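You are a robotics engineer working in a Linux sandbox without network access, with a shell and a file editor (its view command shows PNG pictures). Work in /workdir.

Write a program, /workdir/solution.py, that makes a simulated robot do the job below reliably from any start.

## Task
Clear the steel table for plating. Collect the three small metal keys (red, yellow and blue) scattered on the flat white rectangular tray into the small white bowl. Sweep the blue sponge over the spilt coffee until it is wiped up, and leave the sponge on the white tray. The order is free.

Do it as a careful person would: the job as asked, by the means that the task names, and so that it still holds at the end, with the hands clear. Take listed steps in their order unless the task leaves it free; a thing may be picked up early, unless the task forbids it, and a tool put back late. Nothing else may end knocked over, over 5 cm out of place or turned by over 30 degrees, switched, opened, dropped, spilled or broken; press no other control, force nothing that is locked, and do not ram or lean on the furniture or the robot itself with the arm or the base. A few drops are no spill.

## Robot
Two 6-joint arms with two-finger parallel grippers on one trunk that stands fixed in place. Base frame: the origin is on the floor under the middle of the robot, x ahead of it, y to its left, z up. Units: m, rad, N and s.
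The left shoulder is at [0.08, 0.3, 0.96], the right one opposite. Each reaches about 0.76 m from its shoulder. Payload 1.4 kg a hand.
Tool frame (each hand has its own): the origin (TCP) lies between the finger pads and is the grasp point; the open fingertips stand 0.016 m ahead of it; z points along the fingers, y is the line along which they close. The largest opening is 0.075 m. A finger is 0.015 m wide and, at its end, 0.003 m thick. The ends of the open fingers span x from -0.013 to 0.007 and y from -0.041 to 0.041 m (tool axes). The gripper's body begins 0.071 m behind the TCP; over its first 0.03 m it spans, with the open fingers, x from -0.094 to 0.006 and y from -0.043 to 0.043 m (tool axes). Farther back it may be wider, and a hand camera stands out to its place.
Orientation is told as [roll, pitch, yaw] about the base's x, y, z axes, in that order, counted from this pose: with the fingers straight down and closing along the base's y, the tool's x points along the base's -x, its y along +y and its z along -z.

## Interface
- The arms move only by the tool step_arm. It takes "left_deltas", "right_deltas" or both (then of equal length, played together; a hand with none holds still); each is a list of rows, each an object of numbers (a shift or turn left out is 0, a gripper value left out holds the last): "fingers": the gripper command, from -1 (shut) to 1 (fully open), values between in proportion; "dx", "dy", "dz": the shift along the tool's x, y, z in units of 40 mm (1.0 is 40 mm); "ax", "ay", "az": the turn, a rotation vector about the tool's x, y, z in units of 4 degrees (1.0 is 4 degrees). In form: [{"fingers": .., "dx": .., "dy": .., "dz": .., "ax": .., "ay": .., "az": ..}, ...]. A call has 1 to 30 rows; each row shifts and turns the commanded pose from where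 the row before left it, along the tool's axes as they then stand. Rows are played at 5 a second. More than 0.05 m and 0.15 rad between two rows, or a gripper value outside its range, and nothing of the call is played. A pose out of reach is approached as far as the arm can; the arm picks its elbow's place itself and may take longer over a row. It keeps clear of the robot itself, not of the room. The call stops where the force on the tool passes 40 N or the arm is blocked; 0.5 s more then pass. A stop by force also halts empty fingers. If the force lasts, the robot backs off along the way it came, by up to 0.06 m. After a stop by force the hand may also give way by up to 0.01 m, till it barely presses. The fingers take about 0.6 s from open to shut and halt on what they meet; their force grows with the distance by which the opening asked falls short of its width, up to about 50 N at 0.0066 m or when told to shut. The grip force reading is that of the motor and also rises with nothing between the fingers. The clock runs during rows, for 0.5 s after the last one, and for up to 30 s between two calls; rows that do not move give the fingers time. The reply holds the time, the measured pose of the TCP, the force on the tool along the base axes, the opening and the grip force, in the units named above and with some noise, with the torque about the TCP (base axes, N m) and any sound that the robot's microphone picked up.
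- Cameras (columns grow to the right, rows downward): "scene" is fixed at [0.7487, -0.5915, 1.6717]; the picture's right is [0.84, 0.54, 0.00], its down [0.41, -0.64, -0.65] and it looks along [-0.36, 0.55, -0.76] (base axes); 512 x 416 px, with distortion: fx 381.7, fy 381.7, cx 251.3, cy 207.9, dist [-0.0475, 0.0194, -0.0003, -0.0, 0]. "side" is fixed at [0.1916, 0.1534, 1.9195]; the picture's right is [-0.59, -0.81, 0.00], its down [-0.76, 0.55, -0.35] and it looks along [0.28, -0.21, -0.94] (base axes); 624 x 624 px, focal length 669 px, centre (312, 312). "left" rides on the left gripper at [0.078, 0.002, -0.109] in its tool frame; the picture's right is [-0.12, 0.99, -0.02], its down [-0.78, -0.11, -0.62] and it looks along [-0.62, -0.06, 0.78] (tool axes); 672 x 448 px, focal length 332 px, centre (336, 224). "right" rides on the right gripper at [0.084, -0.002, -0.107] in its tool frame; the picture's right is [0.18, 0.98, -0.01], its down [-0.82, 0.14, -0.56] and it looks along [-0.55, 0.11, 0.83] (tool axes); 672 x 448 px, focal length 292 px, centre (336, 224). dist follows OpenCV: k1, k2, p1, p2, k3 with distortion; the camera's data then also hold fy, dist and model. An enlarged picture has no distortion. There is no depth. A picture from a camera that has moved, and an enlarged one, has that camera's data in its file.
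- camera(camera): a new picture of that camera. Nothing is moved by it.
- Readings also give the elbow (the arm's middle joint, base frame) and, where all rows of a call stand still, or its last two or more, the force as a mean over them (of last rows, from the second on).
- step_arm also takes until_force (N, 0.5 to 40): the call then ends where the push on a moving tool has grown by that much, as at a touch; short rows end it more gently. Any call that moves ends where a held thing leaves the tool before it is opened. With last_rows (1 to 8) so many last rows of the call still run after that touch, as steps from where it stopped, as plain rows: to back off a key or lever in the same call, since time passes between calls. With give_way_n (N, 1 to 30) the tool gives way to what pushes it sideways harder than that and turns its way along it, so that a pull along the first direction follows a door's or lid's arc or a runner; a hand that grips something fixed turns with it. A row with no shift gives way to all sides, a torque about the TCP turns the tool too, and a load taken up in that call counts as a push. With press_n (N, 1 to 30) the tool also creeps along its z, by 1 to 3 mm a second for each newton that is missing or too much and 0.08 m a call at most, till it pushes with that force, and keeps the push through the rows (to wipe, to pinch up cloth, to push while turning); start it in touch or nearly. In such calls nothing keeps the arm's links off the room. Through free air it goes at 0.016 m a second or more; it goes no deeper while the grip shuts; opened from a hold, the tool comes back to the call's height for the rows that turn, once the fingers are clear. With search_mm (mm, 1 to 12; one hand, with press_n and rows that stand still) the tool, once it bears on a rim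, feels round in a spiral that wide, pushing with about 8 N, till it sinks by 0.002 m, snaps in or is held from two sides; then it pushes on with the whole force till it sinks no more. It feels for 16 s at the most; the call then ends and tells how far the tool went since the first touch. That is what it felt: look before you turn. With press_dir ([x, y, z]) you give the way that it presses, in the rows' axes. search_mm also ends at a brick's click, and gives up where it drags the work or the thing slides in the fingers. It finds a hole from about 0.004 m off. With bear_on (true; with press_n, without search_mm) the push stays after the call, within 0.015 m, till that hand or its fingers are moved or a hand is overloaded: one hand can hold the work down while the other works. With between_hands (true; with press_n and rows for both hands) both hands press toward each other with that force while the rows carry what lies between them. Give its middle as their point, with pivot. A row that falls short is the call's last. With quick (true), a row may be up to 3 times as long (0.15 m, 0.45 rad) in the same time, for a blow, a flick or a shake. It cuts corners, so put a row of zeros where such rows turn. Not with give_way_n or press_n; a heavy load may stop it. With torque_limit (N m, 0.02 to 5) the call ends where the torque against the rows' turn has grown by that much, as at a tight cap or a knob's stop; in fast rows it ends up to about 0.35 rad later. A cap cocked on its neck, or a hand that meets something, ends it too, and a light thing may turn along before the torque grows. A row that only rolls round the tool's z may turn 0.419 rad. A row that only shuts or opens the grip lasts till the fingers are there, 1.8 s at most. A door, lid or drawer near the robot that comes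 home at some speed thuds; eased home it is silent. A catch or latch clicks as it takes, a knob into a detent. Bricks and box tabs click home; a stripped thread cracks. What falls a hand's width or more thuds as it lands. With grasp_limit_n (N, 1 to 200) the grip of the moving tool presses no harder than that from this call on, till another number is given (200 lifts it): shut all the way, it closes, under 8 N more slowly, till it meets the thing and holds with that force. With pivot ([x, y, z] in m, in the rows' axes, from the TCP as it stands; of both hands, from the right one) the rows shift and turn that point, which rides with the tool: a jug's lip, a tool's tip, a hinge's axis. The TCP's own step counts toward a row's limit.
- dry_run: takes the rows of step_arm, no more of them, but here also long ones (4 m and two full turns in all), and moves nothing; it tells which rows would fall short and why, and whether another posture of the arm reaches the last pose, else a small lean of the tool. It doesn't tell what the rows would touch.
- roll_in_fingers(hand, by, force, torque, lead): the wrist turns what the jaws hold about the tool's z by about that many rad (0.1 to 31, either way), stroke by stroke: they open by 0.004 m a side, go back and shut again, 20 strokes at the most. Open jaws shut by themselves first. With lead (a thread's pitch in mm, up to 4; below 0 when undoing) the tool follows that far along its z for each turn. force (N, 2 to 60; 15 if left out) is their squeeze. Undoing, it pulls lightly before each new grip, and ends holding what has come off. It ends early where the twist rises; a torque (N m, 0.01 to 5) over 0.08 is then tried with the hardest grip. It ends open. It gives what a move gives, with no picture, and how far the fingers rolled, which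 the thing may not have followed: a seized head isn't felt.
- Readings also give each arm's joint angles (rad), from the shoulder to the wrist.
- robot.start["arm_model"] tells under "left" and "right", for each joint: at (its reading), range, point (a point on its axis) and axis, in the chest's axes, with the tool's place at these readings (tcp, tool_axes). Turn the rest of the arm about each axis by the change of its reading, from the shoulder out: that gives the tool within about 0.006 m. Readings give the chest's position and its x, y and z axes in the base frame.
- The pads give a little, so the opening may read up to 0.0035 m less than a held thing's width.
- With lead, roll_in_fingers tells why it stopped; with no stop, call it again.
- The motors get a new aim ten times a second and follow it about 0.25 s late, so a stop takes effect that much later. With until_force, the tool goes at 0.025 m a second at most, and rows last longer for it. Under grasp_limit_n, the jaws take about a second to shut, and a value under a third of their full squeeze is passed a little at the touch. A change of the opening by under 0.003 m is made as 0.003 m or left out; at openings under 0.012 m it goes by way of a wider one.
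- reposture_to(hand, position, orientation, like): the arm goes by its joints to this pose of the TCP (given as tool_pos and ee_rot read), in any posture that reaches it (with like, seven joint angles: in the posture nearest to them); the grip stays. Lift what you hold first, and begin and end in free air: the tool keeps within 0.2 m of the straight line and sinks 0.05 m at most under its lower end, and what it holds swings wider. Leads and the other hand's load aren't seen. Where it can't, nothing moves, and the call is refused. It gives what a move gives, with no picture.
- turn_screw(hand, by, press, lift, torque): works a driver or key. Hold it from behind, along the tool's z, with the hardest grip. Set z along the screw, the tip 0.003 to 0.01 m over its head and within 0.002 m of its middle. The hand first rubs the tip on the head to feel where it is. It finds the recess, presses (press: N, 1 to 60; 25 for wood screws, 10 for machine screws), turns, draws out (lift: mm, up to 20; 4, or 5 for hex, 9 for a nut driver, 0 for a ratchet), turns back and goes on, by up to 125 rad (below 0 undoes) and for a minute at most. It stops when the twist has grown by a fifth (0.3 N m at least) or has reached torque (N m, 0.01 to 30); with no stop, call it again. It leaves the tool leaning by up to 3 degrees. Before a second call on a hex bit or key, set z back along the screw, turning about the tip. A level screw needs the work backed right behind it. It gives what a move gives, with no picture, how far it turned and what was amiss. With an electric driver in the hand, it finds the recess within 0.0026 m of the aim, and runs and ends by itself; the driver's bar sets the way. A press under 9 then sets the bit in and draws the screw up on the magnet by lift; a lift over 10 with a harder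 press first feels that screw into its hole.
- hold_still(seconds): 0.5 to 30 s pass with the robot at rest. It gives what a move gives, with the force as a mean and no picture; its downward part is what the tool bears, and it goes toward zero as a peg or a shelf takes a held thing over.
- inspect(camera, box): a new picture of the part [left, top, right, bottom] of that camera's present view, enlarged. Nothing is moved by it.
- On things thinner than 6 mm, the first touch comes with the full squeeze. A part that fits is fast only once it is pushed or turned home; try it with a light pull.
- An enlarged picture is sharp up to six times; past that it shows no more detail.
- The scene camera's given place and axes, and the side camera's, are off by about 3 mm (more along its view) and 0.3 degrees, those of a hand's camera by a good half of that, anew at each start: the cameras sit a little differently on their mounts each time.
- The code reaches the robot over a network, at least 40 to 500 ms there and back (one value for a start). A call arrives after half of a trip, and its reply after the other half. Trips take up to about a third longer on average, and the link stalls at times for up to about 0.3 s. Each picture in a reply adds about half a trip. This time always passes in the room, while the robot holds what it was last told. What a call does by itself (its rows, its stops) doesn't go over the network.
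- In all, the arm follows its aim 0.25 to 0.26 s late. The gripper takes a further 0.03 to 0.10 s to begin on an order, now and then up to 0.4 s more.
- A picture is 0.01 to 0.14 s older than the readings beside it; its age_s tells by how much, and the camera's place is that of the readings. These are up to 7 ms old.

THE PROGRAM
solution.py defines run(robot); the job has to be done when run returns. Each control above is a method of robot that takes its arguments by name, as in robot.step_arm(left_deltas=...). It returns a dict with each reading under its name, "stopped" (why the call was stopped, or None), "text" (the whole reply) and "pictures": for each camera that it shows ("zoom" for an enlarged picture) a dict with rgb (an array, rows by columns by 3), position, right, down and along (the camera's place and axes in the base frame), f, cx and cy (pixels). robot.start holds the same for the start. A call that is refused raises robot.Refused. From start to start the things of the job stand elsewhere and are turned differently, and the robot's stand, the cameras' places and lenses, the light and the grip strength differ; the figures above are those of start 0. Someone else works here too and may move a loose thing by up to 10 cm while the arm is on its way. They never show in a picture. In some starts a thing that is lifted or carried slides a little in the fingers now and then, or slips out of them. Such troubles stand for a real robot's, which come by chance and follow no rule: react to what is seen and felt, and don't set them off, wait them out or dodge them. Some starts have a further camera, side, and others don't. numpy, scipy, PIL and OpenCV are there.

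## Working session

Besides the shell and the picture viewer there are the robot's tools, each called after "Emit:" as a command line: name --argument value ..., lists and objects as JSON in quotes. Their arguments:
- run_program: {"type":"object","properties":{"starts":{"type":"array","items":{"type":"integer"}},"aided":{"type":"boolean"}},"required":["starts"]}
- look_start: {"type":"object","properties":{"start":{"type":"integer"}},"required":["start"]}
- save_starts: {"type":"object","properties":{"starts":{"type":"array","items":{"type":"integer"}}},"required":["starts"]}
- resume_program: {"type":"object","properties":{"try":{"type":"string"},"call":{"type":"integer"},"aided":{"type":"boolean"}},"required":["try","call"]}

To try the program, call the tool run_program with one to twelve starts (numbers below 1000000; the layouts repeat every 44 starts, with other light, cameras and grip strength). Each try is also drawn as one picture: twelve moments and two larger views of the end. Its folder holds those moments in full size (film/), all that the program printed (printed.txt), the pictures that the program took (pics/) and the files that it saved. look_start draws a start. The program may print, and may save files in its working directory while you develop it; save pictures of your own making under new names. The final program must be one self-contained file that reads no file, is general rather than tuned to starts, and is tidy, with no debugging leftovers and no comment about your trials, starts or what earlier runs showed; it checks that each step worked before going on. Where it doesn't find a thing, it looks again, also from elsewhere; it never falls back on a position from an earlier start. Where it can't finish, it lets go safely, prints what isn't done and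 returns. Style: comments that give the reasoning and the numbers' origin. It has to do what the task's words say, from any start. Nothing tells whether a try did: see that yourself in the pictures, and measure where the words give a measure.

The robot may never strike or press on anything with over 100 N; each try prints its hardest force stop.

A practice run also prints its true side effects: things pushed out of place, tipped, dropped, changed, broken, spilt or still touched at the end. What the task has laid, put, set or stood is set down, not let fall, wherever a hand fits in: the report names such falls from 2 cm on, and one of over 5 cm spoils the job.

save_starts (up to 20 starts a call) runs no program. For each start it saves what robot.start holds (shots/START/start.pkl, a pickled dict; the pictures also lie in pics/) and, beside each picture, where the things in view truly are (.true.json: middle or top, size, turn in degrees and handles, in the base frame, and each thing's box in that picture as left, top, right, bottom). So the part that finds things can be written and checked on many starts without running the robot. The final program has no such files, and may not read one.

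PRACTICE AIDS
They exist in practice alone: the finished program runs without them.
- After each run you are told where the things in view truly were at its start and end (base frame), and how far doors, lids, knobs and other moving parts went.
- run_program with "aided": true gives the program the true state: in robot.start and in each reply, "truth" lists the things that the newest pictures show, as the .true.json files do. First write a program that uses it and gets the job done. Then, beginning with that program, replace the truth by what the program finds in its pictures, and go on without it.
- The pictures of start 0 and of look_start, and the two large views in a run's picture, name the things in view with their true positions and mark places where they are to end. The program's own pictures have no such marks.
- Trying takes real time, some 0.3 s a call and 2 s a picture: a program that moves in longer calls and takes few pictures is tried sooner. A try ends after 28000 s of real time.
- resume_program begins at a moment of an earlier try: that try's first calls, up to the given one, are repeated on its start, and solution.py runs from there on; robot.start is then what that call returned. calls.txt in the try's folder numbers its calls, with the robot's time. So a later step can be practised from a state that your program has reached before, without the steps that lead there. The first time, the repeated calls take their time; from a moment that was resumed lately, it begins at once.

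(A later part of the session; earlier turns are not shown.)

View /workdir/view/z.png

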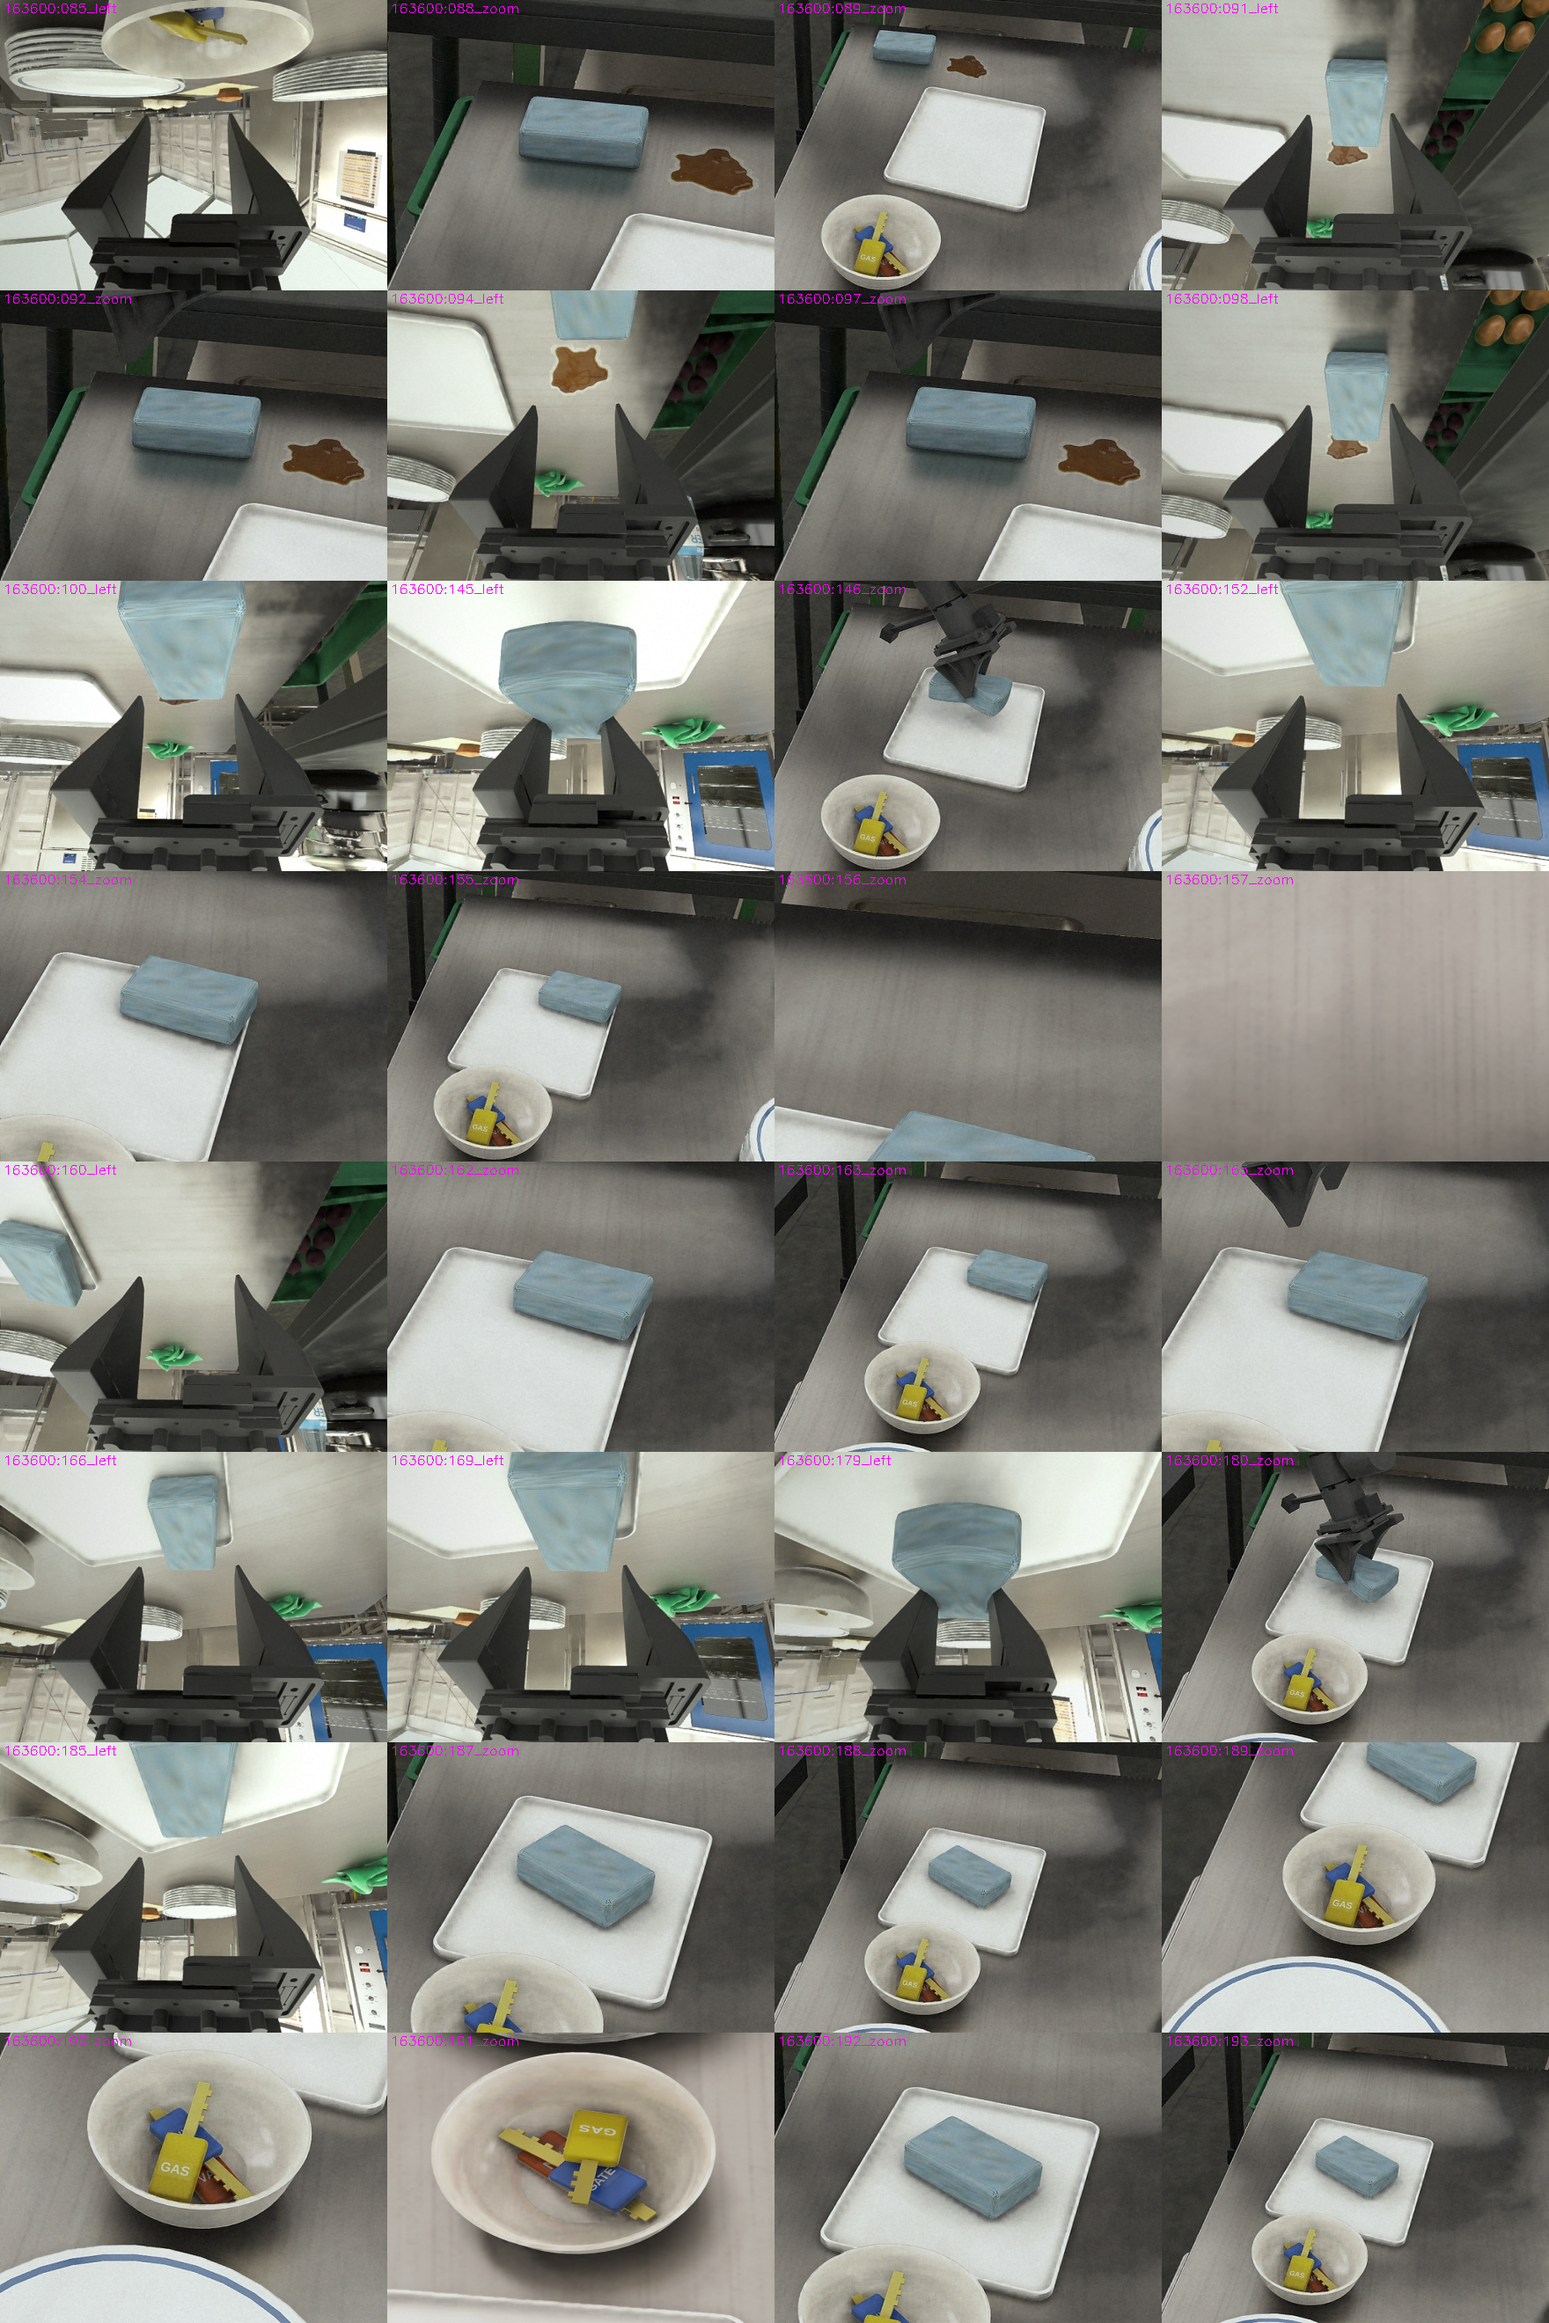

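```bash
cd /workdir; cp solution.py dev/final_036.py; md5sum solution.py; cat > solution.py <<'EOF'
def run(robot):
    s = robot.start
    print(s["time_s"], s["left_tool_pos"], s["left_ft_force"], s["left_finger_gap"])
    for t in robot.camera(camera="scene")["truth"]:
        if "tray" in str(t) or "sponge" in str(t):
            print(str(t)[:260])
EOF
```

```text
de4c13950c8a05b05271705202e39554  solution.py
```

Emit:
resume_program --try "036_start163600" --call 121 --aided true

```text
start 163600: the program ran to its end; ended at 232 s after 1 calls; force stops 0; side effects: sponge is still touched; picture: runs/037_start163600/film.png
truly, at the start (base frame, m): van key middle [0.578, 0.09, 0.88], turned 0.0 degrees; soup bowl middle [0.567, -0.168, 0.899], turned -2.0 degrees; gas key middle [0.626, 0.035, 0.88], turned -10.0 degrees; gate key middle [0.629, 0.142, 0.88], turned -133.0 degrees; blue sponge middle [0.487, 0.353, 0.889]; flat white tray middle [0.639, 0.102, 0.877], turned -3.0 degrees; dinner plate middle [0.581, -0.385, 0.886], turned -104.0 degrees; dinner plate middle [0.581, -0.385, 0.893], turned -104.0 degrees; dinner plate middle [0.581, -0.385, 0.88], turned -104.0 degrees; dinner plate middle [0.581, -0.385, 0.899], turned -104.0 degrees; dinner plate middle [0.581, -0.385, 0.906], turned -104.0 degrees; dinner plate middle [0.581, -0.385, 0.912], turned -104.0 degrees; plating table left drawer middle [0.579, -0.172, 0.733], slid to 0.0 (shut 0.0, open 0.4)
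truly, at the end (base frame, m): van key middle [0.562, -0.163, 0.887], turned 49.0 degrees; soup bowl middle [0.567, -0.168, 0.899], turned -2.0 degrees; gas key middle [0.561, -0.17, 0.909], turned -6.0 degrees; gate key middle [0.574, -0.17, 0.895], turned -125.0 degrees; blue sponge middle [0.634, 0.124, 0.912]; flat white tray middle [0.584, 0.052, 0.877], turned -4.0 degrees; dinner plate middle [0.581, -0.385, 0.912], turned -104.0 degrees; dinner plate middle [0.581, -0.385, 0.906], turned -104.0 degrees; dinner plate middle [0.581, -0.385, 0.899], turned -104.0 degrees; dinner plate middle [0.581, -0.385, 0.893], turned -104.0 degrees; dinner plate middle [0.581, -0.385, 0.886], turned -104.0 degrees; dinner plate middle [0.581, -0.385, 0.88], turned -104.0 degrees; plating table left drawer middle [0.579, -0.172, 0.733], slid to 0.0 (shut 0.0, open 0.4); green cloth middle [1.008, 0.271, 0.887], its own corners [[0.943, 0.318, 0.879], [0.987, 0.237, 0.872], [1.058, 0.177, 0.872], [1.055, 0.385, 0.873]], 38% lying open; dinner plate middle [0.973, -0.152, 0.925], turned -76.0 degrees; dinner plate middle [0.973, -0.152, 0.919], turned -76.0 degrees
truly, parts that move: plating table left drawer slides from 0 (shut) to 400 (open) mm: 0 at the start, 0 to 0 on the way, 0 at the end
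232.1 [0.6327, 0.1232, 0.9221] [-2.8, 1.5, -0.6] 0.04
{'name': 'blue sponge', 'centre': [0.634, 0.124, 0.912], 'corners': [[0.692, 0.144, 0.91], [0.594, 0.17, 0.915], [0.576, 0.105, 0.914], [0.674, 0.079, 0.914]], 'top_z': 0.931}
{'name': 'flat white tray', 'centre': [0.584, 0.052, 0.877], 'size': [0.2, 0.26, 0.012], 'yaw': -4.0, 'tilt': 0, 'foot_top_z': [0.871, 0.883]}
```

```bash
cd /workdir; cp dev/final_036.py solution.py; md5sum solution.py; python - <<'EOF'
import random,os
done={int(d.split('start')[1]) for d in os.listdir('runs') if 'start' in d}
last={n%44 for n in (133989,58653,348586,283278,668708,23400,331383,630001,509174,163600,371993)}|{20}
random.seed(7); out=[]
while len(out)<12:
    n=random.randrange(1000,1000000)
    if n not in done and n%44 not in last: out.append(n); last.add(n%44)
print(out)
EOF
```

```text
de4c13950c8a05b05271705202e39554  solution.py
[340563, 994908, 159176, 415002, 683554, 76954, 862168, 562913, 612097, 954893, 226127, 455710]
```

Emit:
run_program --starts '[340563,994908,159176,415002,683554,76954,862168,562913,612097,954893,226127,455710]'

```text
start 340563: the program ran to its end; ended at 294 s after 136 calls; force stops 0; side effects: none; picture: runs/038_start340563/film.png
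truly, at the start (base frame, m): van key middle [0.553, 0.103, 0.88], turned 109.0 degrees; soup bowl middle [0.58, -0.187, 0.899], turned -161.0 degrees; gas key middle [0.601, 0.006, 0.88], turned 12.0 degrees; gate key middle [0.545, 0.03, 0.88], turned 22.0 degrees; blue sponge middle [0.486, 0.358, 0.889]; flat white tray middle [0.584, 0.078, 0.877], turned 16.0 degrees; dinner plate middle [0.618, -0.409, 0.886], turned -66.0 degrees; dinner plate middle [0.618, -0.409, 0.893], turned -66.0 degrees; dinner plate middle [0.618, -0.409, 0.88], turned -66.0 degrees; dinner plate middle [0.618, -0.409, 0.899], turned -66.0 degrees; dinner plate middle [0.618, -0.409, 0.906], turned -66.0 degrees; dinner plate middle [0.618, -0.409, 0.912], turned -66.0 degrees; plating table left drawer middle [0.576, -0.167, 0.733], slid to 0.0 (shut 0.0, open 0.4)
truly, at the end (base frame, m): van key middle [0.573, -0.186, 0.887], turned 83.0 degrees; soup bowl middle [0.58, -0.187, 0.899], turned -161.0 degrees; gas key middle [0.583, -0.182, 0.906], turned 45.0 degrees; gate key middle [0.595, -0.193, 0.895], turned -46.0 degrees; blue sponge middle [0.588, 0.075, 0.893]; flat white tray middle [0.588, 0.075, 0.877], turned 17.0 degrees; dinner plate middle [0.618, -0.409, 0.912], turned -66.0 degrees; dinner plate middle [0.618, -0.409, 0.906], turned -66.0 degrees; dinner plate middle [0.618, -0.409, 0.899], turned -66.0 degrees; dinner plate middle [0.618, -0.409, 0.893], turned -66.0 degrees; dinner plate middle [0.618, -0.409, 0.886], turned -66.0 degrees; dinner plate middle [0.618, -0.409, 0.88], turned -66.0 degrees; plating table left drawer middle [0.576, -0.167, 0.733], slid to 0.0 (shut 0.0, open 0.4)
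truly, parts that move: plating table left drawer slides from 0 (shut) to 400 (open) mm: 0 at the start, 0 to 0 on the way, 0 at the end
Done.

start 994908: the program ran to its end; ended at 319 s after 156 calls; force stops 0; side effects: none; picture: runs/038_start994908/film.png
truly, at the start (base frame, m): van key middle [0.635, -0.051, 0.888], turned 158.0 degrees; soup bowl middle [0.669, -0.312, 0.908], turned -91.0 degrees; gas key middle [0.624, -0.145, 0.888], turned -16.0 degrees; gate key middle [0.584, -0.097, 0.888], turned 174.0 degrees; blue sponge middle [0.594, 0.204, 0.898]; flat white tray middle [0.643, -0.064, 0.886], turned -9.0 degrees; plating table left drawer middle [0.59, -0.328, 0.742], slid to 0.0 (shut 0.0, open 0.4); dinner plate middle [0.599, -0.575, 0.889], turned -142.0 degrees; dinner plate middle [0.599, -0.575, 0.895], turned -142.0 degrees; dinner plate middle [0.599, -0.575, 0.902], turned -142.0 degrees; dinner plate middle [0.599, -0.575, 0.908], turned -142.0 degrees; dinner plate middle [0.599, -0.575, 0.915], turned -142.0 degrees; dinner plate middle [0.599, -0.575, 0.921], turned -142.0 degrees; onion middle [0.488, 0.533, 0.545], turned -144.0 degrees; onion middle [0.581, 0.519, 0.545], turned 178.0 degrees
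truly, at the end (base frame, m): van key middle [0.677, -0.311, 0.913], turned -129.0 degrees; soup bowl middle [0.669, -0.312, 0.908], turned -91.0 degrees; gas key middle [0.675, -0.313, 0.904], turned -92.0 degrees; gate key middle [0.662, -0.312, 0.896], turned 87.0 degrees; blue sponge middle [0.64, -0.041, 0.902]; flat white tray middle [0.649, -0.066, 0.886], turned -9.0 degrees; plating table left drawer middle [0.59, -0.328, 0.742], slid to 0.0 (shut 0.0, open 0.4); dinner plate middle [0.599, -0.575, 0.921], turned -142.0 degrees; dinner plate middle [0.599, -0.575, 0.915], turned -142.0 degrees; dinner plate middle [0.599, -0.575, 0.908], turned -142.0 degrees; dinner plate middle [0.599, -0.575, 0.902], turned -142.0 degrees; dinner plate middle [0.599, -0.575, 0.895], turned -142.0 degrees; dinner plate middle [0.599, -0.575, 0.889], turned -142.0 degrees
truly, parts that move: plating table left drawer slides from 0 (shut) to 400 (open) mm: 0 at the start, 0 to 0 on the way, 0 at the end
Setback: the right hand has no free pose for the red key.
Done.

start 159176: the program ran to its end; ended at 316 s after 153 calls; force stops 0; side effects: none; picture: runs/038_start159176/film.png
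truly, at the start (base frame, m): van key middle [0.461, -0.05, 0.896], turned 35.0 degrees; soup bowl middle [0.651, -0.258, 0.916], turned -5.0 degrees; gas key middle [0.499, 0.055, 0.896], turned 36.0 degrees; gate key middle [0.538, -0.07, 0.896], turned 37.0 degrees; blue sponge middle [0.536, 0.27, 0.905]; flat white tray middle [0.519, 0.003, 0.894], turned 16.0 degrees; plating table left drawer middle [0.623, -0.256, 0.749], slid to 0.0 (shut 0.0, open 0.4); dinner plate middle [0.613, -0.516, 0.896], turned -143.0 degrees; dinner plate middle [0.613, -0.516, 0.903], turned -143.0 degrees; dinner plate middle [0.613, -0.516, 0.909], turned -143.0 degrees; dinner plate middle [0.613, -0.516, 0.916], turned -143.0 degrees; dinner plate middle [0.613, -0.516, 0.922], turned -143.0 degrees; dinner plate middle [0.613, -0.516, 0.929], turned -143.0 degrees; onion middle [0.383, 0.56, 0.552], turned -138.0 degrees
truly, at the end (base frame, m): van key middle [0.655, -0.257, 0.903], turned 95.0 degrees; soup bowl middle [0.651, -0.258, 0.916], turned -5.0 degrees; gas key middle [0.652, -0.263, 0.929], turned -28.0 degrees; gate key middle [0.649, -0.254, 0.911], turned 95.0 degrees; blue sponge middle [0.522, 0.001, 0.909]; flat white tray middle [0.524, 0.005, 0.894], turned 17.0 degrees; dinner plate middle [0.613, -0.516, 0.929], turned -143.0 degrees; dinner plate middle [0.613, -0.516, 0.922], turned -143.0 degrees; dinner plate middle [0.613, -0.516, 0.916], turned -143.0 degrees; dinner plate middle [0.613, -0.516, 0.909], turned -143.0 degrees; dinner plate middle [0.613, -0.516, 0.903], turned -143.0 degrees; dinner plate middle [0.613, -0.516, 0.896], turned -143.0 degrees; plating table left drawer middle [0.623, -0.256, 0.749], slid to 0.0 (shut 0.0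, open 0.4)
truly, parts that move: plating table left drawer slides from 0 (shut) to 400 (open) mm: 0 at the start, 0 to 0 on the way, 0 at the end
Done.

start 415002: the program ran to its end; ended at 277 s after 152 calls; force stops 0; side effects: none; picture: runs/038_start415002/film.png
truly, at the start (base frame, m): van key middle [0.516, -0.04, 0.879], turned 37.0 degrees; soup bowl middle [0.628, -0.245, 0.898], turned -5.0 degrees; gas key middle [0.565, 0.044, 0.879], turned -158.0 degrees; gate key middle [0.595, -0.078, 0.879], turned 21.0 degrees; blue sponge middle [0.504, 0.294, 0.888]; flat white tray middle [0.575, 0.001, 0.876], turned 17.0 degrees; plating table left drawer middle [0.575, -0.234, 0.732], slid to 0.0 (shut 0.0, open 0.4); dinner plate middle [0.55, -0.511, 0.885], turned -103.0 degrees; dinner plate middle [0.55, -0.511, 0.892], turned -103.0 degrees; dinner plate middle [0.55, -0.511, 0.879], turned -103.0 degrees; dinner plate middle [0.55, -0.511, 0.898], turned -103.0 degrees; dinner plate middle [0.55, -0.511, 0.905], turned -103.0 degrees; dinner plate middle [0.55, -0.511, 0.911], turned -103.0 degrees
truly, at the end (base frame, m): van key middle [0.621, -0.247, 0.888], turned 94.0 degrees; soup bowl middle [0.628, -0.245, 0.898], turned -5.0 degrees; gas key middle [0.622, -0.244, 0.897], turned 151.0 degrees; gate key middle [0.633, -0.244, 0.906], turned 97.0 degrees; blue sponge middle [0.558, -0.01, 0.892]; flat white tray middle [0.556, -0.012, 0.876], turned 21.0 degrees; dinner plate middle [0.55, -0.511, 0.911], turned -103.0 degrees; dinner plate middle [0.55, -0.511, 0.905], turned -103.0 degrees; dinner plate middle [0.55, -0.511, 0.898], turned -103.0 degrees; dinner plate middle [0.55, -0.511,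 0.892], turned -103.0 degrees; dinner plate middle [0.55, -0.511, 0.885], turned -103.0 degrees; dinner plate middle [0.55, -0.511, 0.879], turned -103.0 degrees; plating table left drawer middle [0.575, -0.234, 0.732], slid to 0.0 (shut 0.0, open 0.4)
truly, parts that move: plating table left drawer slides from 0 (shut) to 400 (open) mm: 0 at the start, 0 to 0 on the way, 0 at the end
Done.

start 683554: the program ran to its end; ended at 273 s after 148 calls; force stops 0; side effects: none; picture: runs/038_start683554/film.png
truly, at the start (base frame, m): van key middle [0.511, 0.047, 0.881], turned -15.0 degrees; soup bowl middle [0.54, -0.289, 0.901], turned -64.0 degrees; gas key middle [0.465, -0.023, 0.881], turned -3.0 degrees; gate key middle [0.526, -0.062, 0.881], turned -28.0 degrees; blue sponge middle [0.495, 0.287, 0.89]; flat white tray middle [0.534, 0.007, 0.879], turned -5.0 degrees; plating table left drawer middle [0.546, -0.243, 0.734], slid to 0.0 (shut 0.0, open 0.4); dinner plate middle [0.583, -0.518, 0.888], turned -31.0 degrees; dinner plate middle [0.583, -0.518, 0.881], turned -31.0 degrees; dinner plate middle [0.583, -0.518, 0.894], turned -31.0 degrees; dinner plate middle [0.583, -0.518, 0.901], turned -31.0 degrees; dinner plate middle [0.583, -0.518, 0.907], turned -31.0 degrees; dinner plate middle [0.583, -0.518, 0.914], turned -31.0 degrees
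truly, at the end (base frame, m): van key middle [0.529, -0.284, 0.905], turned -81.0 degrees; soup bowl middle [0.54, -0.289, 0.901], turned -64.0 degrees; gas key middle [0.545, -0.291, 0.898], turned -85.0 degrees; gate key middle [0.547, -0.288, 0.889], turned -88.0 degrees; blue sponge middle [0.541, 0.004, 0.894]; flat white tray middle [0.538, 0.007, 0.879], turned -5.0 degrees; dinner plate middle [0.583, -0.518, 0.914], turned -31.0 degrees; dinner plate middle [0.583, -0.518, 0.907], turned -31.0 degrees; dinner plate middle [0.583, -0.518, 0.901], turned -31.0 degrees; dinner plate middle [0.583, -0.518, 0.894], turned -31.0 degrees; plating table left drawer middle [0.546, -0.243, 0.734], slid to 0.0 (shut 0.0, open 0.4); dinner plate middle [0.583, -0.518, 0.888], turned -31.0 degrees; dinner plate middle [0.583, -0.518, 0.881], turned -31.0 degrees
truly, parts that move: plating table left drawer slides from 0 (shut) to 400 (open) mm: 0 at the start, 0 to 0 on the way, 0 at the end
Done.

start 76954: the program ran to its end; ended at 303 s after 149 calls; force stops 0; side effects: none; picture: runs/038_start76954/film.png
truly, at the start (base frame, m): van key middle [0.577, -0.027, 0.896], turned 41.0 degrees; soup bowl middle [0.712, -0.39, 0.916], turned 164.0 degrees; gas key middle [0.605, -0.128, 0.896], turned -4.0 degrees; gate key middle [0.534, -0.076, 0.896], turned 11.0 degrees; blue sponge middle [0.499, 0.21, 0.906]; flat white tray middle [0.587, -0.062, 0.894], turned 10.0 degrees; plating table left drawer middle [0.531, -0.321, 0.75], slid to 0.0 (shut 0.0, open 0.4); dinner plate middle [0.561, -0.595, 0.897], turned -57.0 degrees; dinner plate middle [0.561, -0.595, 0.903], turned -57.0 degrees; dinner plate middle [0.561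, -0.595, 0.91], turned -57.0 degrees; dinner plate middle [0.561, -0.595, 0.916], turned -57.0 degrees; dinner plate middle [0.561, -0.595, 0.923], turned -57.0 degrees; dinner plate middle [0.561, -0.595, 0.929], turned -57.0 degrees; onion middle [0.358, 0.504, 0.552], turned -140.0 degrees; onion middle [0.452, 0.497, 0.552], turned -178.0 degrees; onion middle [0.364, 0.577, 0.553], turned -86.0 degrees
truly, at the end (base frame, m): van key middle [0.695, -0.395, 0.926], turned 24.0 degrees; soup bowl middle [0.711, -0.39, 0.916], turned 166.0 degrees; gas key middle [0.717, -0.391, 0.913], turned -97.0 degrees; gate key middle [0.718, -0.392, 0.904], turned -102.0 degrees; blue sponge middle [0.57, -0.055, 0.91]; flat white tray middle [0.589, -0.062, 0.894], turned 10.0 degrees; plating table left drawer middle [0.531, -0.321, 0.75], slid to 0.0 (shut 0.0, open 0.4); dinner plate middle [0.561, -0.595, 0.929], turned -57.0 degrees; dinner plate middle [0.561, -0.595, 0.923], turned -57.0 degrees; dinner plate middle [0.561, -0.595, 0.916], turned -57.0 degrees; dinner plate middle [0.561, -0.595, 0.91], turned -57.0 degrees; dinner plate middle [0.561, -0.595, 0.903], turned -57.0 degrees; dinner plate middle [0.561, -0.595, 0.897], turned -57.0 degrees
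truly, parts that move: plating table left drawer slides from 0 (shut) to 400 (open) mm: 0 at the start, 0 to 0 on the way, 0 at the end
Done.

start 862168: the program ran to its end; ended at 275 s after 154 calls; force stops 0; side effects: none; picture: runs/038_start862168/film.png
truly, at the start (base frame, m): van key middle [0.54, -0.068, 0.889], turned -23.0 degrees; soup bowl middle [0.483, -0.303, 0.909], turned 82.0 degrees; gas key middle [0.575, -0.129, 0.889], turned -25.0 degrees; gate key middle [0.599, -0.012, 0.889], turned -111.0 degrees; blue sponge middle [0.524, 0.238, 0.899]; flat white tray middle [0.596, -0.059, 0.887], turned -16.0 degrees; plating table left drawer middle [0.579, -0.291, 0.743], slid to 0.0 (shut 0.0, open 0.4); dinner plate middle [0.621, -0.562, 0.89], turned -66.0 degrees; dinner plate middle [0.621, -0.562, 0.896], turned -66.0 degrees; dinner plate middle [0.621, -0.562, 0.903], turned -66.0 degrees; dinner plate middle [0.621, -0.562, 0.909], turned -66.0 degrees; dinner plate middle [0.621, -0.562, 0.916], turned -66.0 degrees; dinner plate middle [0.621, -0.562, 0.922], turned -66.0 degrees; onion middle [0.403, 0.523, 0.546], turned -135.0 degrees
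truly, at the end (base frame, m): van key middle [0.492, -0.3, 0.898], turned -92.0 degrees; soup bowl middle [0.483, -0.303, 0.909], turned 82.0 degrees; gas key middle [0.49, -0.299, 0.907], turned -85.0 degrees; gate key middle [0.48, -0.299, 0.914], turned -89.0 degrees; blue sponge middle [0.593, -0.049, 0.903]; flat white tray middle [0.602, -0.062, 0.887], turned -15.0 degrees; plating table left drawer middle [0.579, -0.291, 0.743], slid to 0.0 (shut 0.0, open 0.4); dinner plate middle [0.621, -0.562, 0.922], turned -66.0 degrees; dinner plate middle [0.621, -0.562, 0.916], turned -66.0 degrees; dinner plate middle [0.621, -0.562, 0.909], turned -66.0 degrees; dinner plate middle [0.621, -0.562, 0.903], turned -66.0 degrees; dinner plate middle [0.621, -0.562, 0.896], turned -66.0 degrees; dinner plate middle [0.621, -0.562, 0.89], turned -66.0 degrees
truly, parts that move: plating table left drawer slides from 0 (shut) to 400 (open) mm: 0 at the start, 0 to 0 on the way, 0 at the end
Done.

start 562913: the program ran to its end; ended at 321 s after 164 calls; force stops 0; side effects: none; picture: runs/038_start562913/film.png
truly, at the start (base frame, m): van key middle [0.636, -0.057, 0.888], turned 5.0 degrees; soup bowl middle [0.716, -0.258, 0.907], turned -31.0 degrees; gas key middle [0.592, -0.054, 0.888], turned 10.0 degrees; gate key middle [0.624, 0.048, 0.888], turned 10.0 degrees; blue sponge middle [0.464, 0.295, 0.897]; flat white tray middle [0.634, 0.011, 0.885], turned 10.0 degrees; spoon middle [0.499, -0.228, 0.71], turned -86.0 degrees; plating table left drawer middle [0.53, -0.231, 0.741], slid to 0.0398 (shut 0.0, open 0.4); dinner plate middle [0.634, -0.498, 0.888], turned -131.0 degrees; dinner plate middle [0.634, -0.498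, 0.894], turned -131.0 degrees; dinner plate middle [0.634, -0.498, 0.901], turned -131.0 degrees; dinner plate middle [0.634, -0.498, 0.907], turned -131.0 degrees; dinner plate middle [0.634, -0.498, 0.914], turned -131.0 degrees; dinner plate middle [0.634, -0.498, 0.92], turned -131.0 degrees; onion middle [0.298, 0.569, 0.544], turned -130.0 degrees
truly, at the end (base frame, m): van key middle [0.722, -0.255, 0.906], turned -96.0 degrees; soup bowl middle [0.716, -0.258, 0.907], turned -31.0 degrees; gas key middle [0.716, -0.252, 0.897], turned 36.0 degrees; gate key middle [0.721, -0.264, 0.917], turned -3.0 degrees; blue sponge middle [0.629, 0.062, 0.901]; flat white tray middle [0.64, 0.01, 0.885], turned 10.0 degrees; spoon middle [0.452, -0.234, 0.71], turned -84.0 degrees; plating table left drawer middle [0.53, -0.231, 0.741], slid to 0.0398 (shut 0.0, open 0.4); spoon middle [0.499, -0.228, 0.71], turned -86.0 degrees; dinner plate middle [0.634, -0.498, 0.92], turned -131.0 degrees; dinner plate middle [0.634, -0.498, 0.914], turned -131.0 degrees; dinner plate middle [0.634, -0.498, 0.907], turned -131.0 degrees; dinner plate middle [0.634, -0.498, 0.901], turned -131.0 degrees; dinner plate middle [0.634, -0.498, 0.894], turned -131.0 degrees; dinner plate middle [0.634, -0.498, 0.888], turned -131.0 degrees
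truly, parts that move: plating table left drawer slides from 0 (shut) to 400 (open) mm: 39.8 at the start, 39.8 to 39.8 on the way, 39.8 at the end
Done.

start 612097: the program ran to its end; ended at 262 s after 133 calls; force stops 0; side effects: none; picture: runs/038_start612097/film.png
truly, at the start (base frame, m): van key middle [0.546, -0.056, 0.879], turned 2.0 degrees; soup bowl middle [0.628, -0.328, 0.899], turned 93.0 degrees; gas key middle [0.521, 0.028, 0.879], turned 70.0 degrees; gate key middle [0.476, -0.041, 0.879], turned -173.0 degrees; blue sponge middle [0.568, 0.256, 0.888]; flat white tray middle [0.544, -0.002, 0.876], turned 2.0 degrees; plating table left drawer middle [0.659, -0.269, 0.732], slid to 0.0 (shut 0.0, open 0.4); onion middle [0.437, 0.524, 0.535], turned -134.0 degrees; dinner plate middle [0.726, -0.584, 0.886], turned -31.0 degrees; dinner plate middle [0.726, -0.584, 0.892], turned -31.0 degrees; dinner plate middle [0.726, -0.584, 0.879], turned -31.0 degrees; dinner plate middle [0.726, -0.584, 0.899], turned -31.0 degrees; dinner plate middle [0.726, -0.584, 0.905], turned -31.0 degrees; dinner plate middle [0.726, -0.584, 0.911], turned -31.0 degrees; onion middle [0.532, 0.527, 0.535], turned -173.0 degrees
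truly, at the end (base frame, m): van key middle [0.633, -0.33, 0.897], turned -92.0 degrees; soup bowl middle [0.628, -0.328, 0.899], turned 93.0 degrees; gas key middle [0.623, -0.327, 0.888], turned 85.0 degrees; gate key middle [0.631, -0.333, 0.906], turned 87.0 degrees; blue sponge middle [0.554, -0.012, 0.892]; flat white tray middle [0.548, -0.001, 0.876], turned 3.0 degrees
truly, parts that move: plating table left drawer slides from 0 (shut) to 400 (open) mm: 0 at the start, 0 to 0 on the way, 0 at the end
Done.

start 954893: the program ran to its end; ended at 308 s after 147 calls; force stops 0; side effects: none; picture: runs/038_start954893/film.png
truly, at the start (base frame, m): van key middle [0.444, -0.1, 0.884], turned -10.0 degrees; soup bowl middle [0.511, -0.307, 0.903], turned 68.0 degrees; gas key middle [0.473, -0.14, 0.884], turned 2.0 degrees; gate key middle [0.475, -0.035, 0.884], turned -107.0 degrees; blue sponge middle [0.488, 0.296, 0.893]; flat white tray middle [0.487, -0.063, 0.881], turned -2.0 degrees; plating table left drawer middle [0.543, -0.234, 0.737], slid to 0.0 (shut 0.0, open 0.4); dinner plate middle [0.541, -0.554, 0.89], turned -61.0 degrees; dinner plate middle [0.541, -0.554, 0.884], turned -61.0 degrees; dinner plate middle [0.541, -0.554, 0.897], turned -61.0 degrees; dinner plate middle [0.541, -0.554, 0.903], turned -61.0 degrees; dinner plate middle [0.541, -0.554, 0.91], turned -61.0 degrees; dinner plate middle [0.541, -0.554, 0.916], turned -61.0 degrees
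truly, at the end (base frame, m): van key middle [0.512, -0.306, 0.911], turned -91.0 degrees; soup bowl middle [0.511, -0.307, 0.903], turned 68.0 degrees; gas key middle [0.513, -0.305, 0.902], turned -91.0 degrees; gate key middle [0.513, -0.308, 0.893], turned -93.0 degrees; blue sponge middle [0.494, -0.061, 0.897]; flat white tray middle [0.491, -0.064, 0.881], turned -1.0 degrees; dinner plate middle [0.541, -0.554, 0.916], turned -61.0 degrees; dinner plate middle [0.541, -0.554, 0.91], turned -61.0 degrees; dinner plate middle [0.541, -0.554, 0.903], turned -61.0 degrees; dinner plate middle [0.541, -0.554, 0.897], turned -61.0 degrees; dinner plate middle [0.541, -0.554, 0.89], turned -61.0 degrees; dinner plate middle [0.541, -0.554, 0.884], turned -61.0 degrees; plating table left drawer middle [0.543, -0.234, 0.737], slid to 0.0 (shut 0.0, open 0.4)
truly, parts that move: plating table left drawer slides from 0 (shut) to 400 (open) mm: 0 at the start, 0 to 0 on the way, 0 at the end
Done.

start 226127: the program ran to its end; ended at 314 s after 176 calls; force stops 0; side effects: none; picture: runs/038_start226127/film.png
truly, at the start (base frame, m): van key middle [0.645, -0.067, 0.884], turned -8.0 degrees; soup bowl middle [0.66, -0.238, 0.904], turned 82.0 degrees; gas key middle [0.579, -0.04, 0.884], turned -3.0 degrees; gate key middle [0.628, 0.035, 0.884], turned -169.0 degrees; blue sponge middle [0.501, 0.282, 0.893]; flat white tray middle [0.631, 0.007, 0.881], turned 6.0 degrees; spoon middle [0.485, -0.243, 0.706], turned -90.0 degrees; plating table left drawer middle [0.516, -0.248, 0.737], slid to 0.0553 (shut 0.0, open 0.4); spoon middle [0.536, -0.24, 0.706], turned -89.0 degrees; dinner plate middle [0.52, -0.525,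 0.891], turned -33.0 degrees; dinner plate middle [0.52, -0.525, 0.884], turned -33.0 degrees; dinner plate middle [0.52, -0.525, 0.897], turned -33.0 degrees; dinner plate middle [0.52, -0.525, 0.904], turned -33.0 degrees; dinner plate middle [0.52, -0.525, 0.91], turned -33.0 degrees; dinner plate middle [0.52, -0.525, 0.916], turned -33.0 degrees; onion middle [0.372, 0.563, 0.54], turned -133.0 degrees
truly, at the end (base frame, m): van key middle [0.673, -0.236, 0.899], turned -17.0 degrees; soup bowl middle [0.66, -0.238, 0.904], turned 82.0 degrees; gas key middle [0.656, -0.231, 0.892], turned 32.0 degrees; gate key middle [0.66, -0.238, 0.911], turned -90.0 degrees; blue sponge middle [0.625, 0.033, 0.897]; flat white tray middle [0.636, 0.006, 0.881], turned 6.0 degrees; dinner plate middle [0.52, -0.525, 0.916], turned -33.0 degrees; dinner plate middle [0.52, -0.525, 0.91], turned -33.0 degrees; dinner plate middle [0.52, -0.525, 0.904], turned -33.0 degrees; dinner plate middle [0.52, -0.525, 0.897], turned -33.0 degrees; dinner plate middle [0.52, -0.525, 0.891], turned -33.0 degrees; spoon middle [0.438, -0.245, 0.706], turned -87.0 degrees; dinner plate middle [0.52, -0.525, 0.884], turned -33.0 degrees; plating table left drawer middle [0.516, -0.248, 0.737], slid to 0.0553 (shut 0.0, open 0.4); spoon middle [0.485, -0.243, 0.706], turned -90.0 degrees
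truly, parts that move: plating table left drawer slides from 0 (shut) to 400 (open) mm: 55.3 at the start, 55.3 to 55.3 on the way, 55.3 at the end
Done.

start 455710: the program ran to its end; ended at 261 s after 133 calls; force stops 0; side effects: none; picture: runs/038_start455710/film.png
truly, at the start (base frame, m): van key middle [0.518, -0.131, 0.881], turned -154.0 degrees; soup bowl middle [0.573, -0.316, 0.9], turned 175.0 degrees; gas key middle [0.58, -0.039, 0.881], turned -169.0 degrees; gate key middle [0.583, -0.155, 0.881], turned -1.0 degrees; blue sponge middle [0.554, 0.284, 0.89]; flat white tray middle [0.581, -0.079, 0.878], turned 6.0 degrees; plating table left drawer middle [0.66, -0.238, 0.734], slid to 0.0 (shut 0.0, open 0.4); dinner plate middle [0.645, -0.532, 0.887], turned -28.0 degrees; dinner plate middle [0.645, -0.532, 0.894], turned -28.0 degrees; dinner plate middle [0.645, -0.532, 0.881], turned -28.0 degrees; dinner plate middle [0.645, -0.532, 0.9], turned -28.0 degrees; dinner plate middle [0.645, -0.532, 0.907], turned -28.0 degrees; dinner plate middle [0.645, -0.532, 0.913], turned -28.0 degrees; onion middle [0.407, 0.556, 0.537], turned -129.0 degrees
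truly, at the end (base frame, m): van key middle [0.59, -0.314, 0.896], turned -142.0 degrees; soup bowl middle [0.574, -0.316, 0.9], turned 175.0 degrees; gas key middle [0.581, -0.315, 0.909], turned 96.0 degrees; gate key middle [0.569, -0.316, 0.888], turned -91.0 degrees; blue sponge middle [0.578, -0.064, 0.894]; flat white tray middle [0.586, -0.079, 0.878], turned 5.0 degrees; dinner plate middle [0.645, -0.532, 0.913], turned -28.0 degrees; dinner plate middle [0.645, -0.532, 0.907], turned -28.0 degrees; dinner plate middle [0.645, -0.532, 0.9], turned -28.0 degrees; dinner plate middle [0.645, -0.532, 0.894], turned -28.0 degrees; dinner plate middle [0.645, -0.532, 0.887], turned -28.0 degrees; dinner plate middle [0.645, -0.532, 0.881], turned -28.0 degrees
truly, parts that move: plating table left drawer slides from 0 (shut) to 400 (open) mm: 0 at the start, 0 to 0 on the way, 0 at the end
Done.
```

```bash
cd /workdir/dev; PYTHONPATH=.:$PYTHONPATH python verify.py $(ls ../runs | grep '^038'); cd ..; md5sum solution.py; grep -nE 'truth|open\(|imread|imwrite|pickle|np\.load' solution.py; grep -n '^import\|^from' solution.py
```

```text
de4c13950c8a05b05271705202e39554  solution.py
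10:import functools
11:import itertools
13:import cv2
14:import numpy as np
15:from scipy.spatial.transform import Rotation
```

View /workdir/view/z.png

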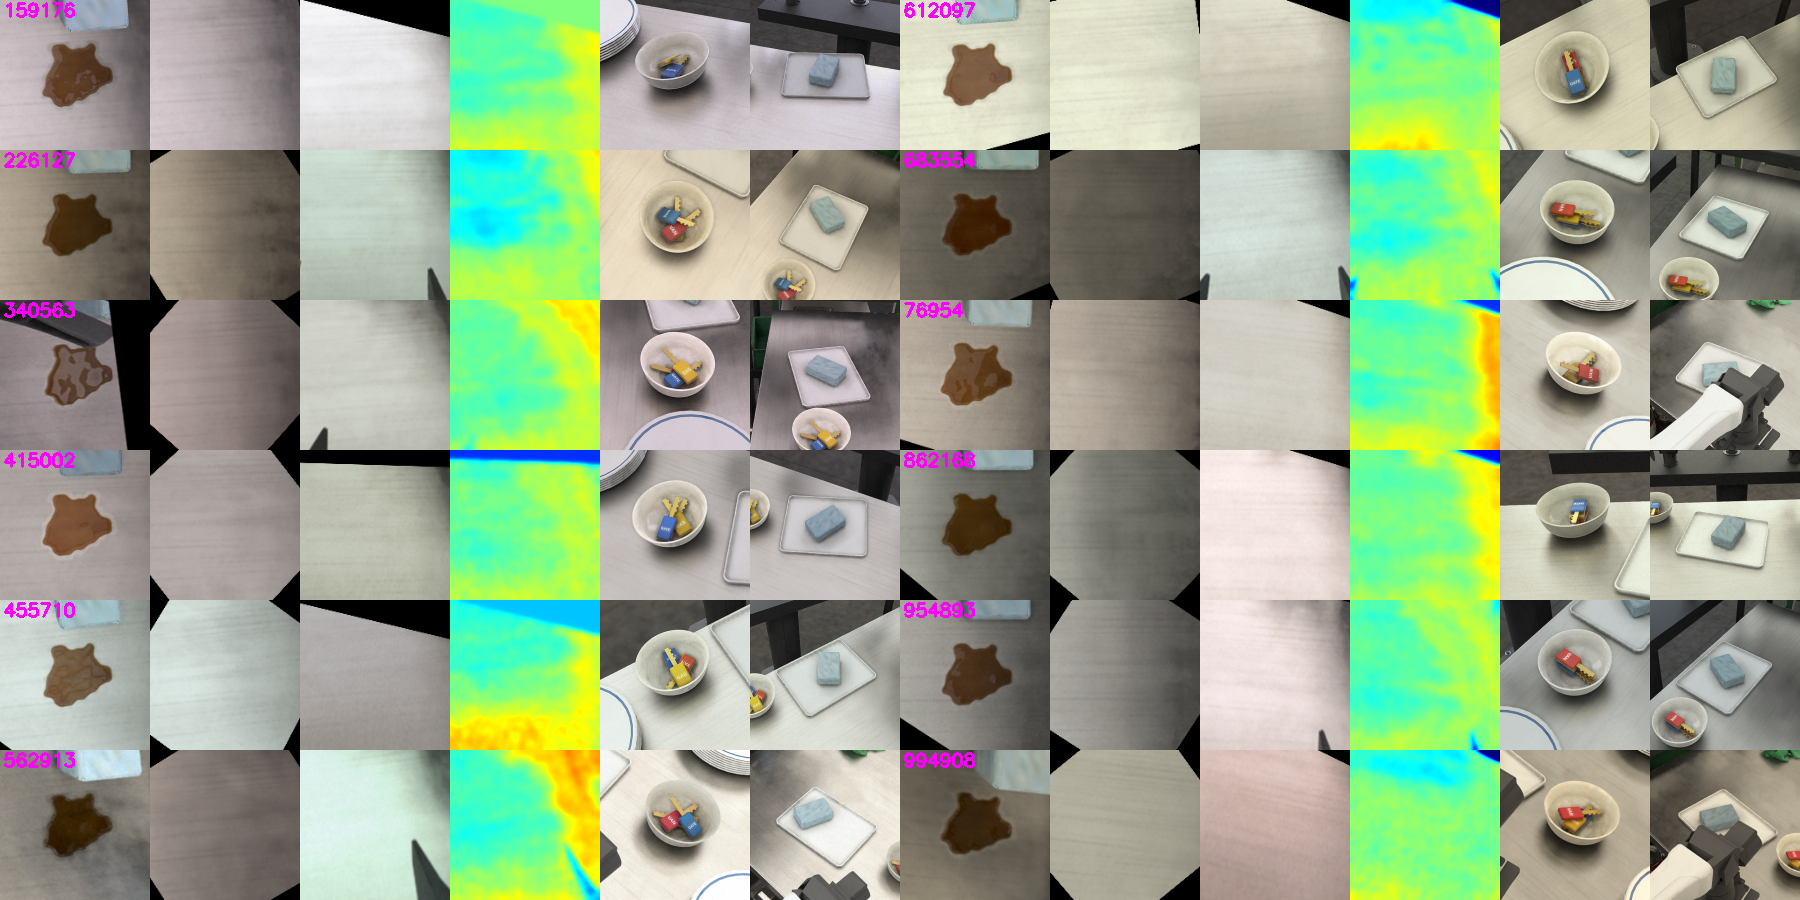

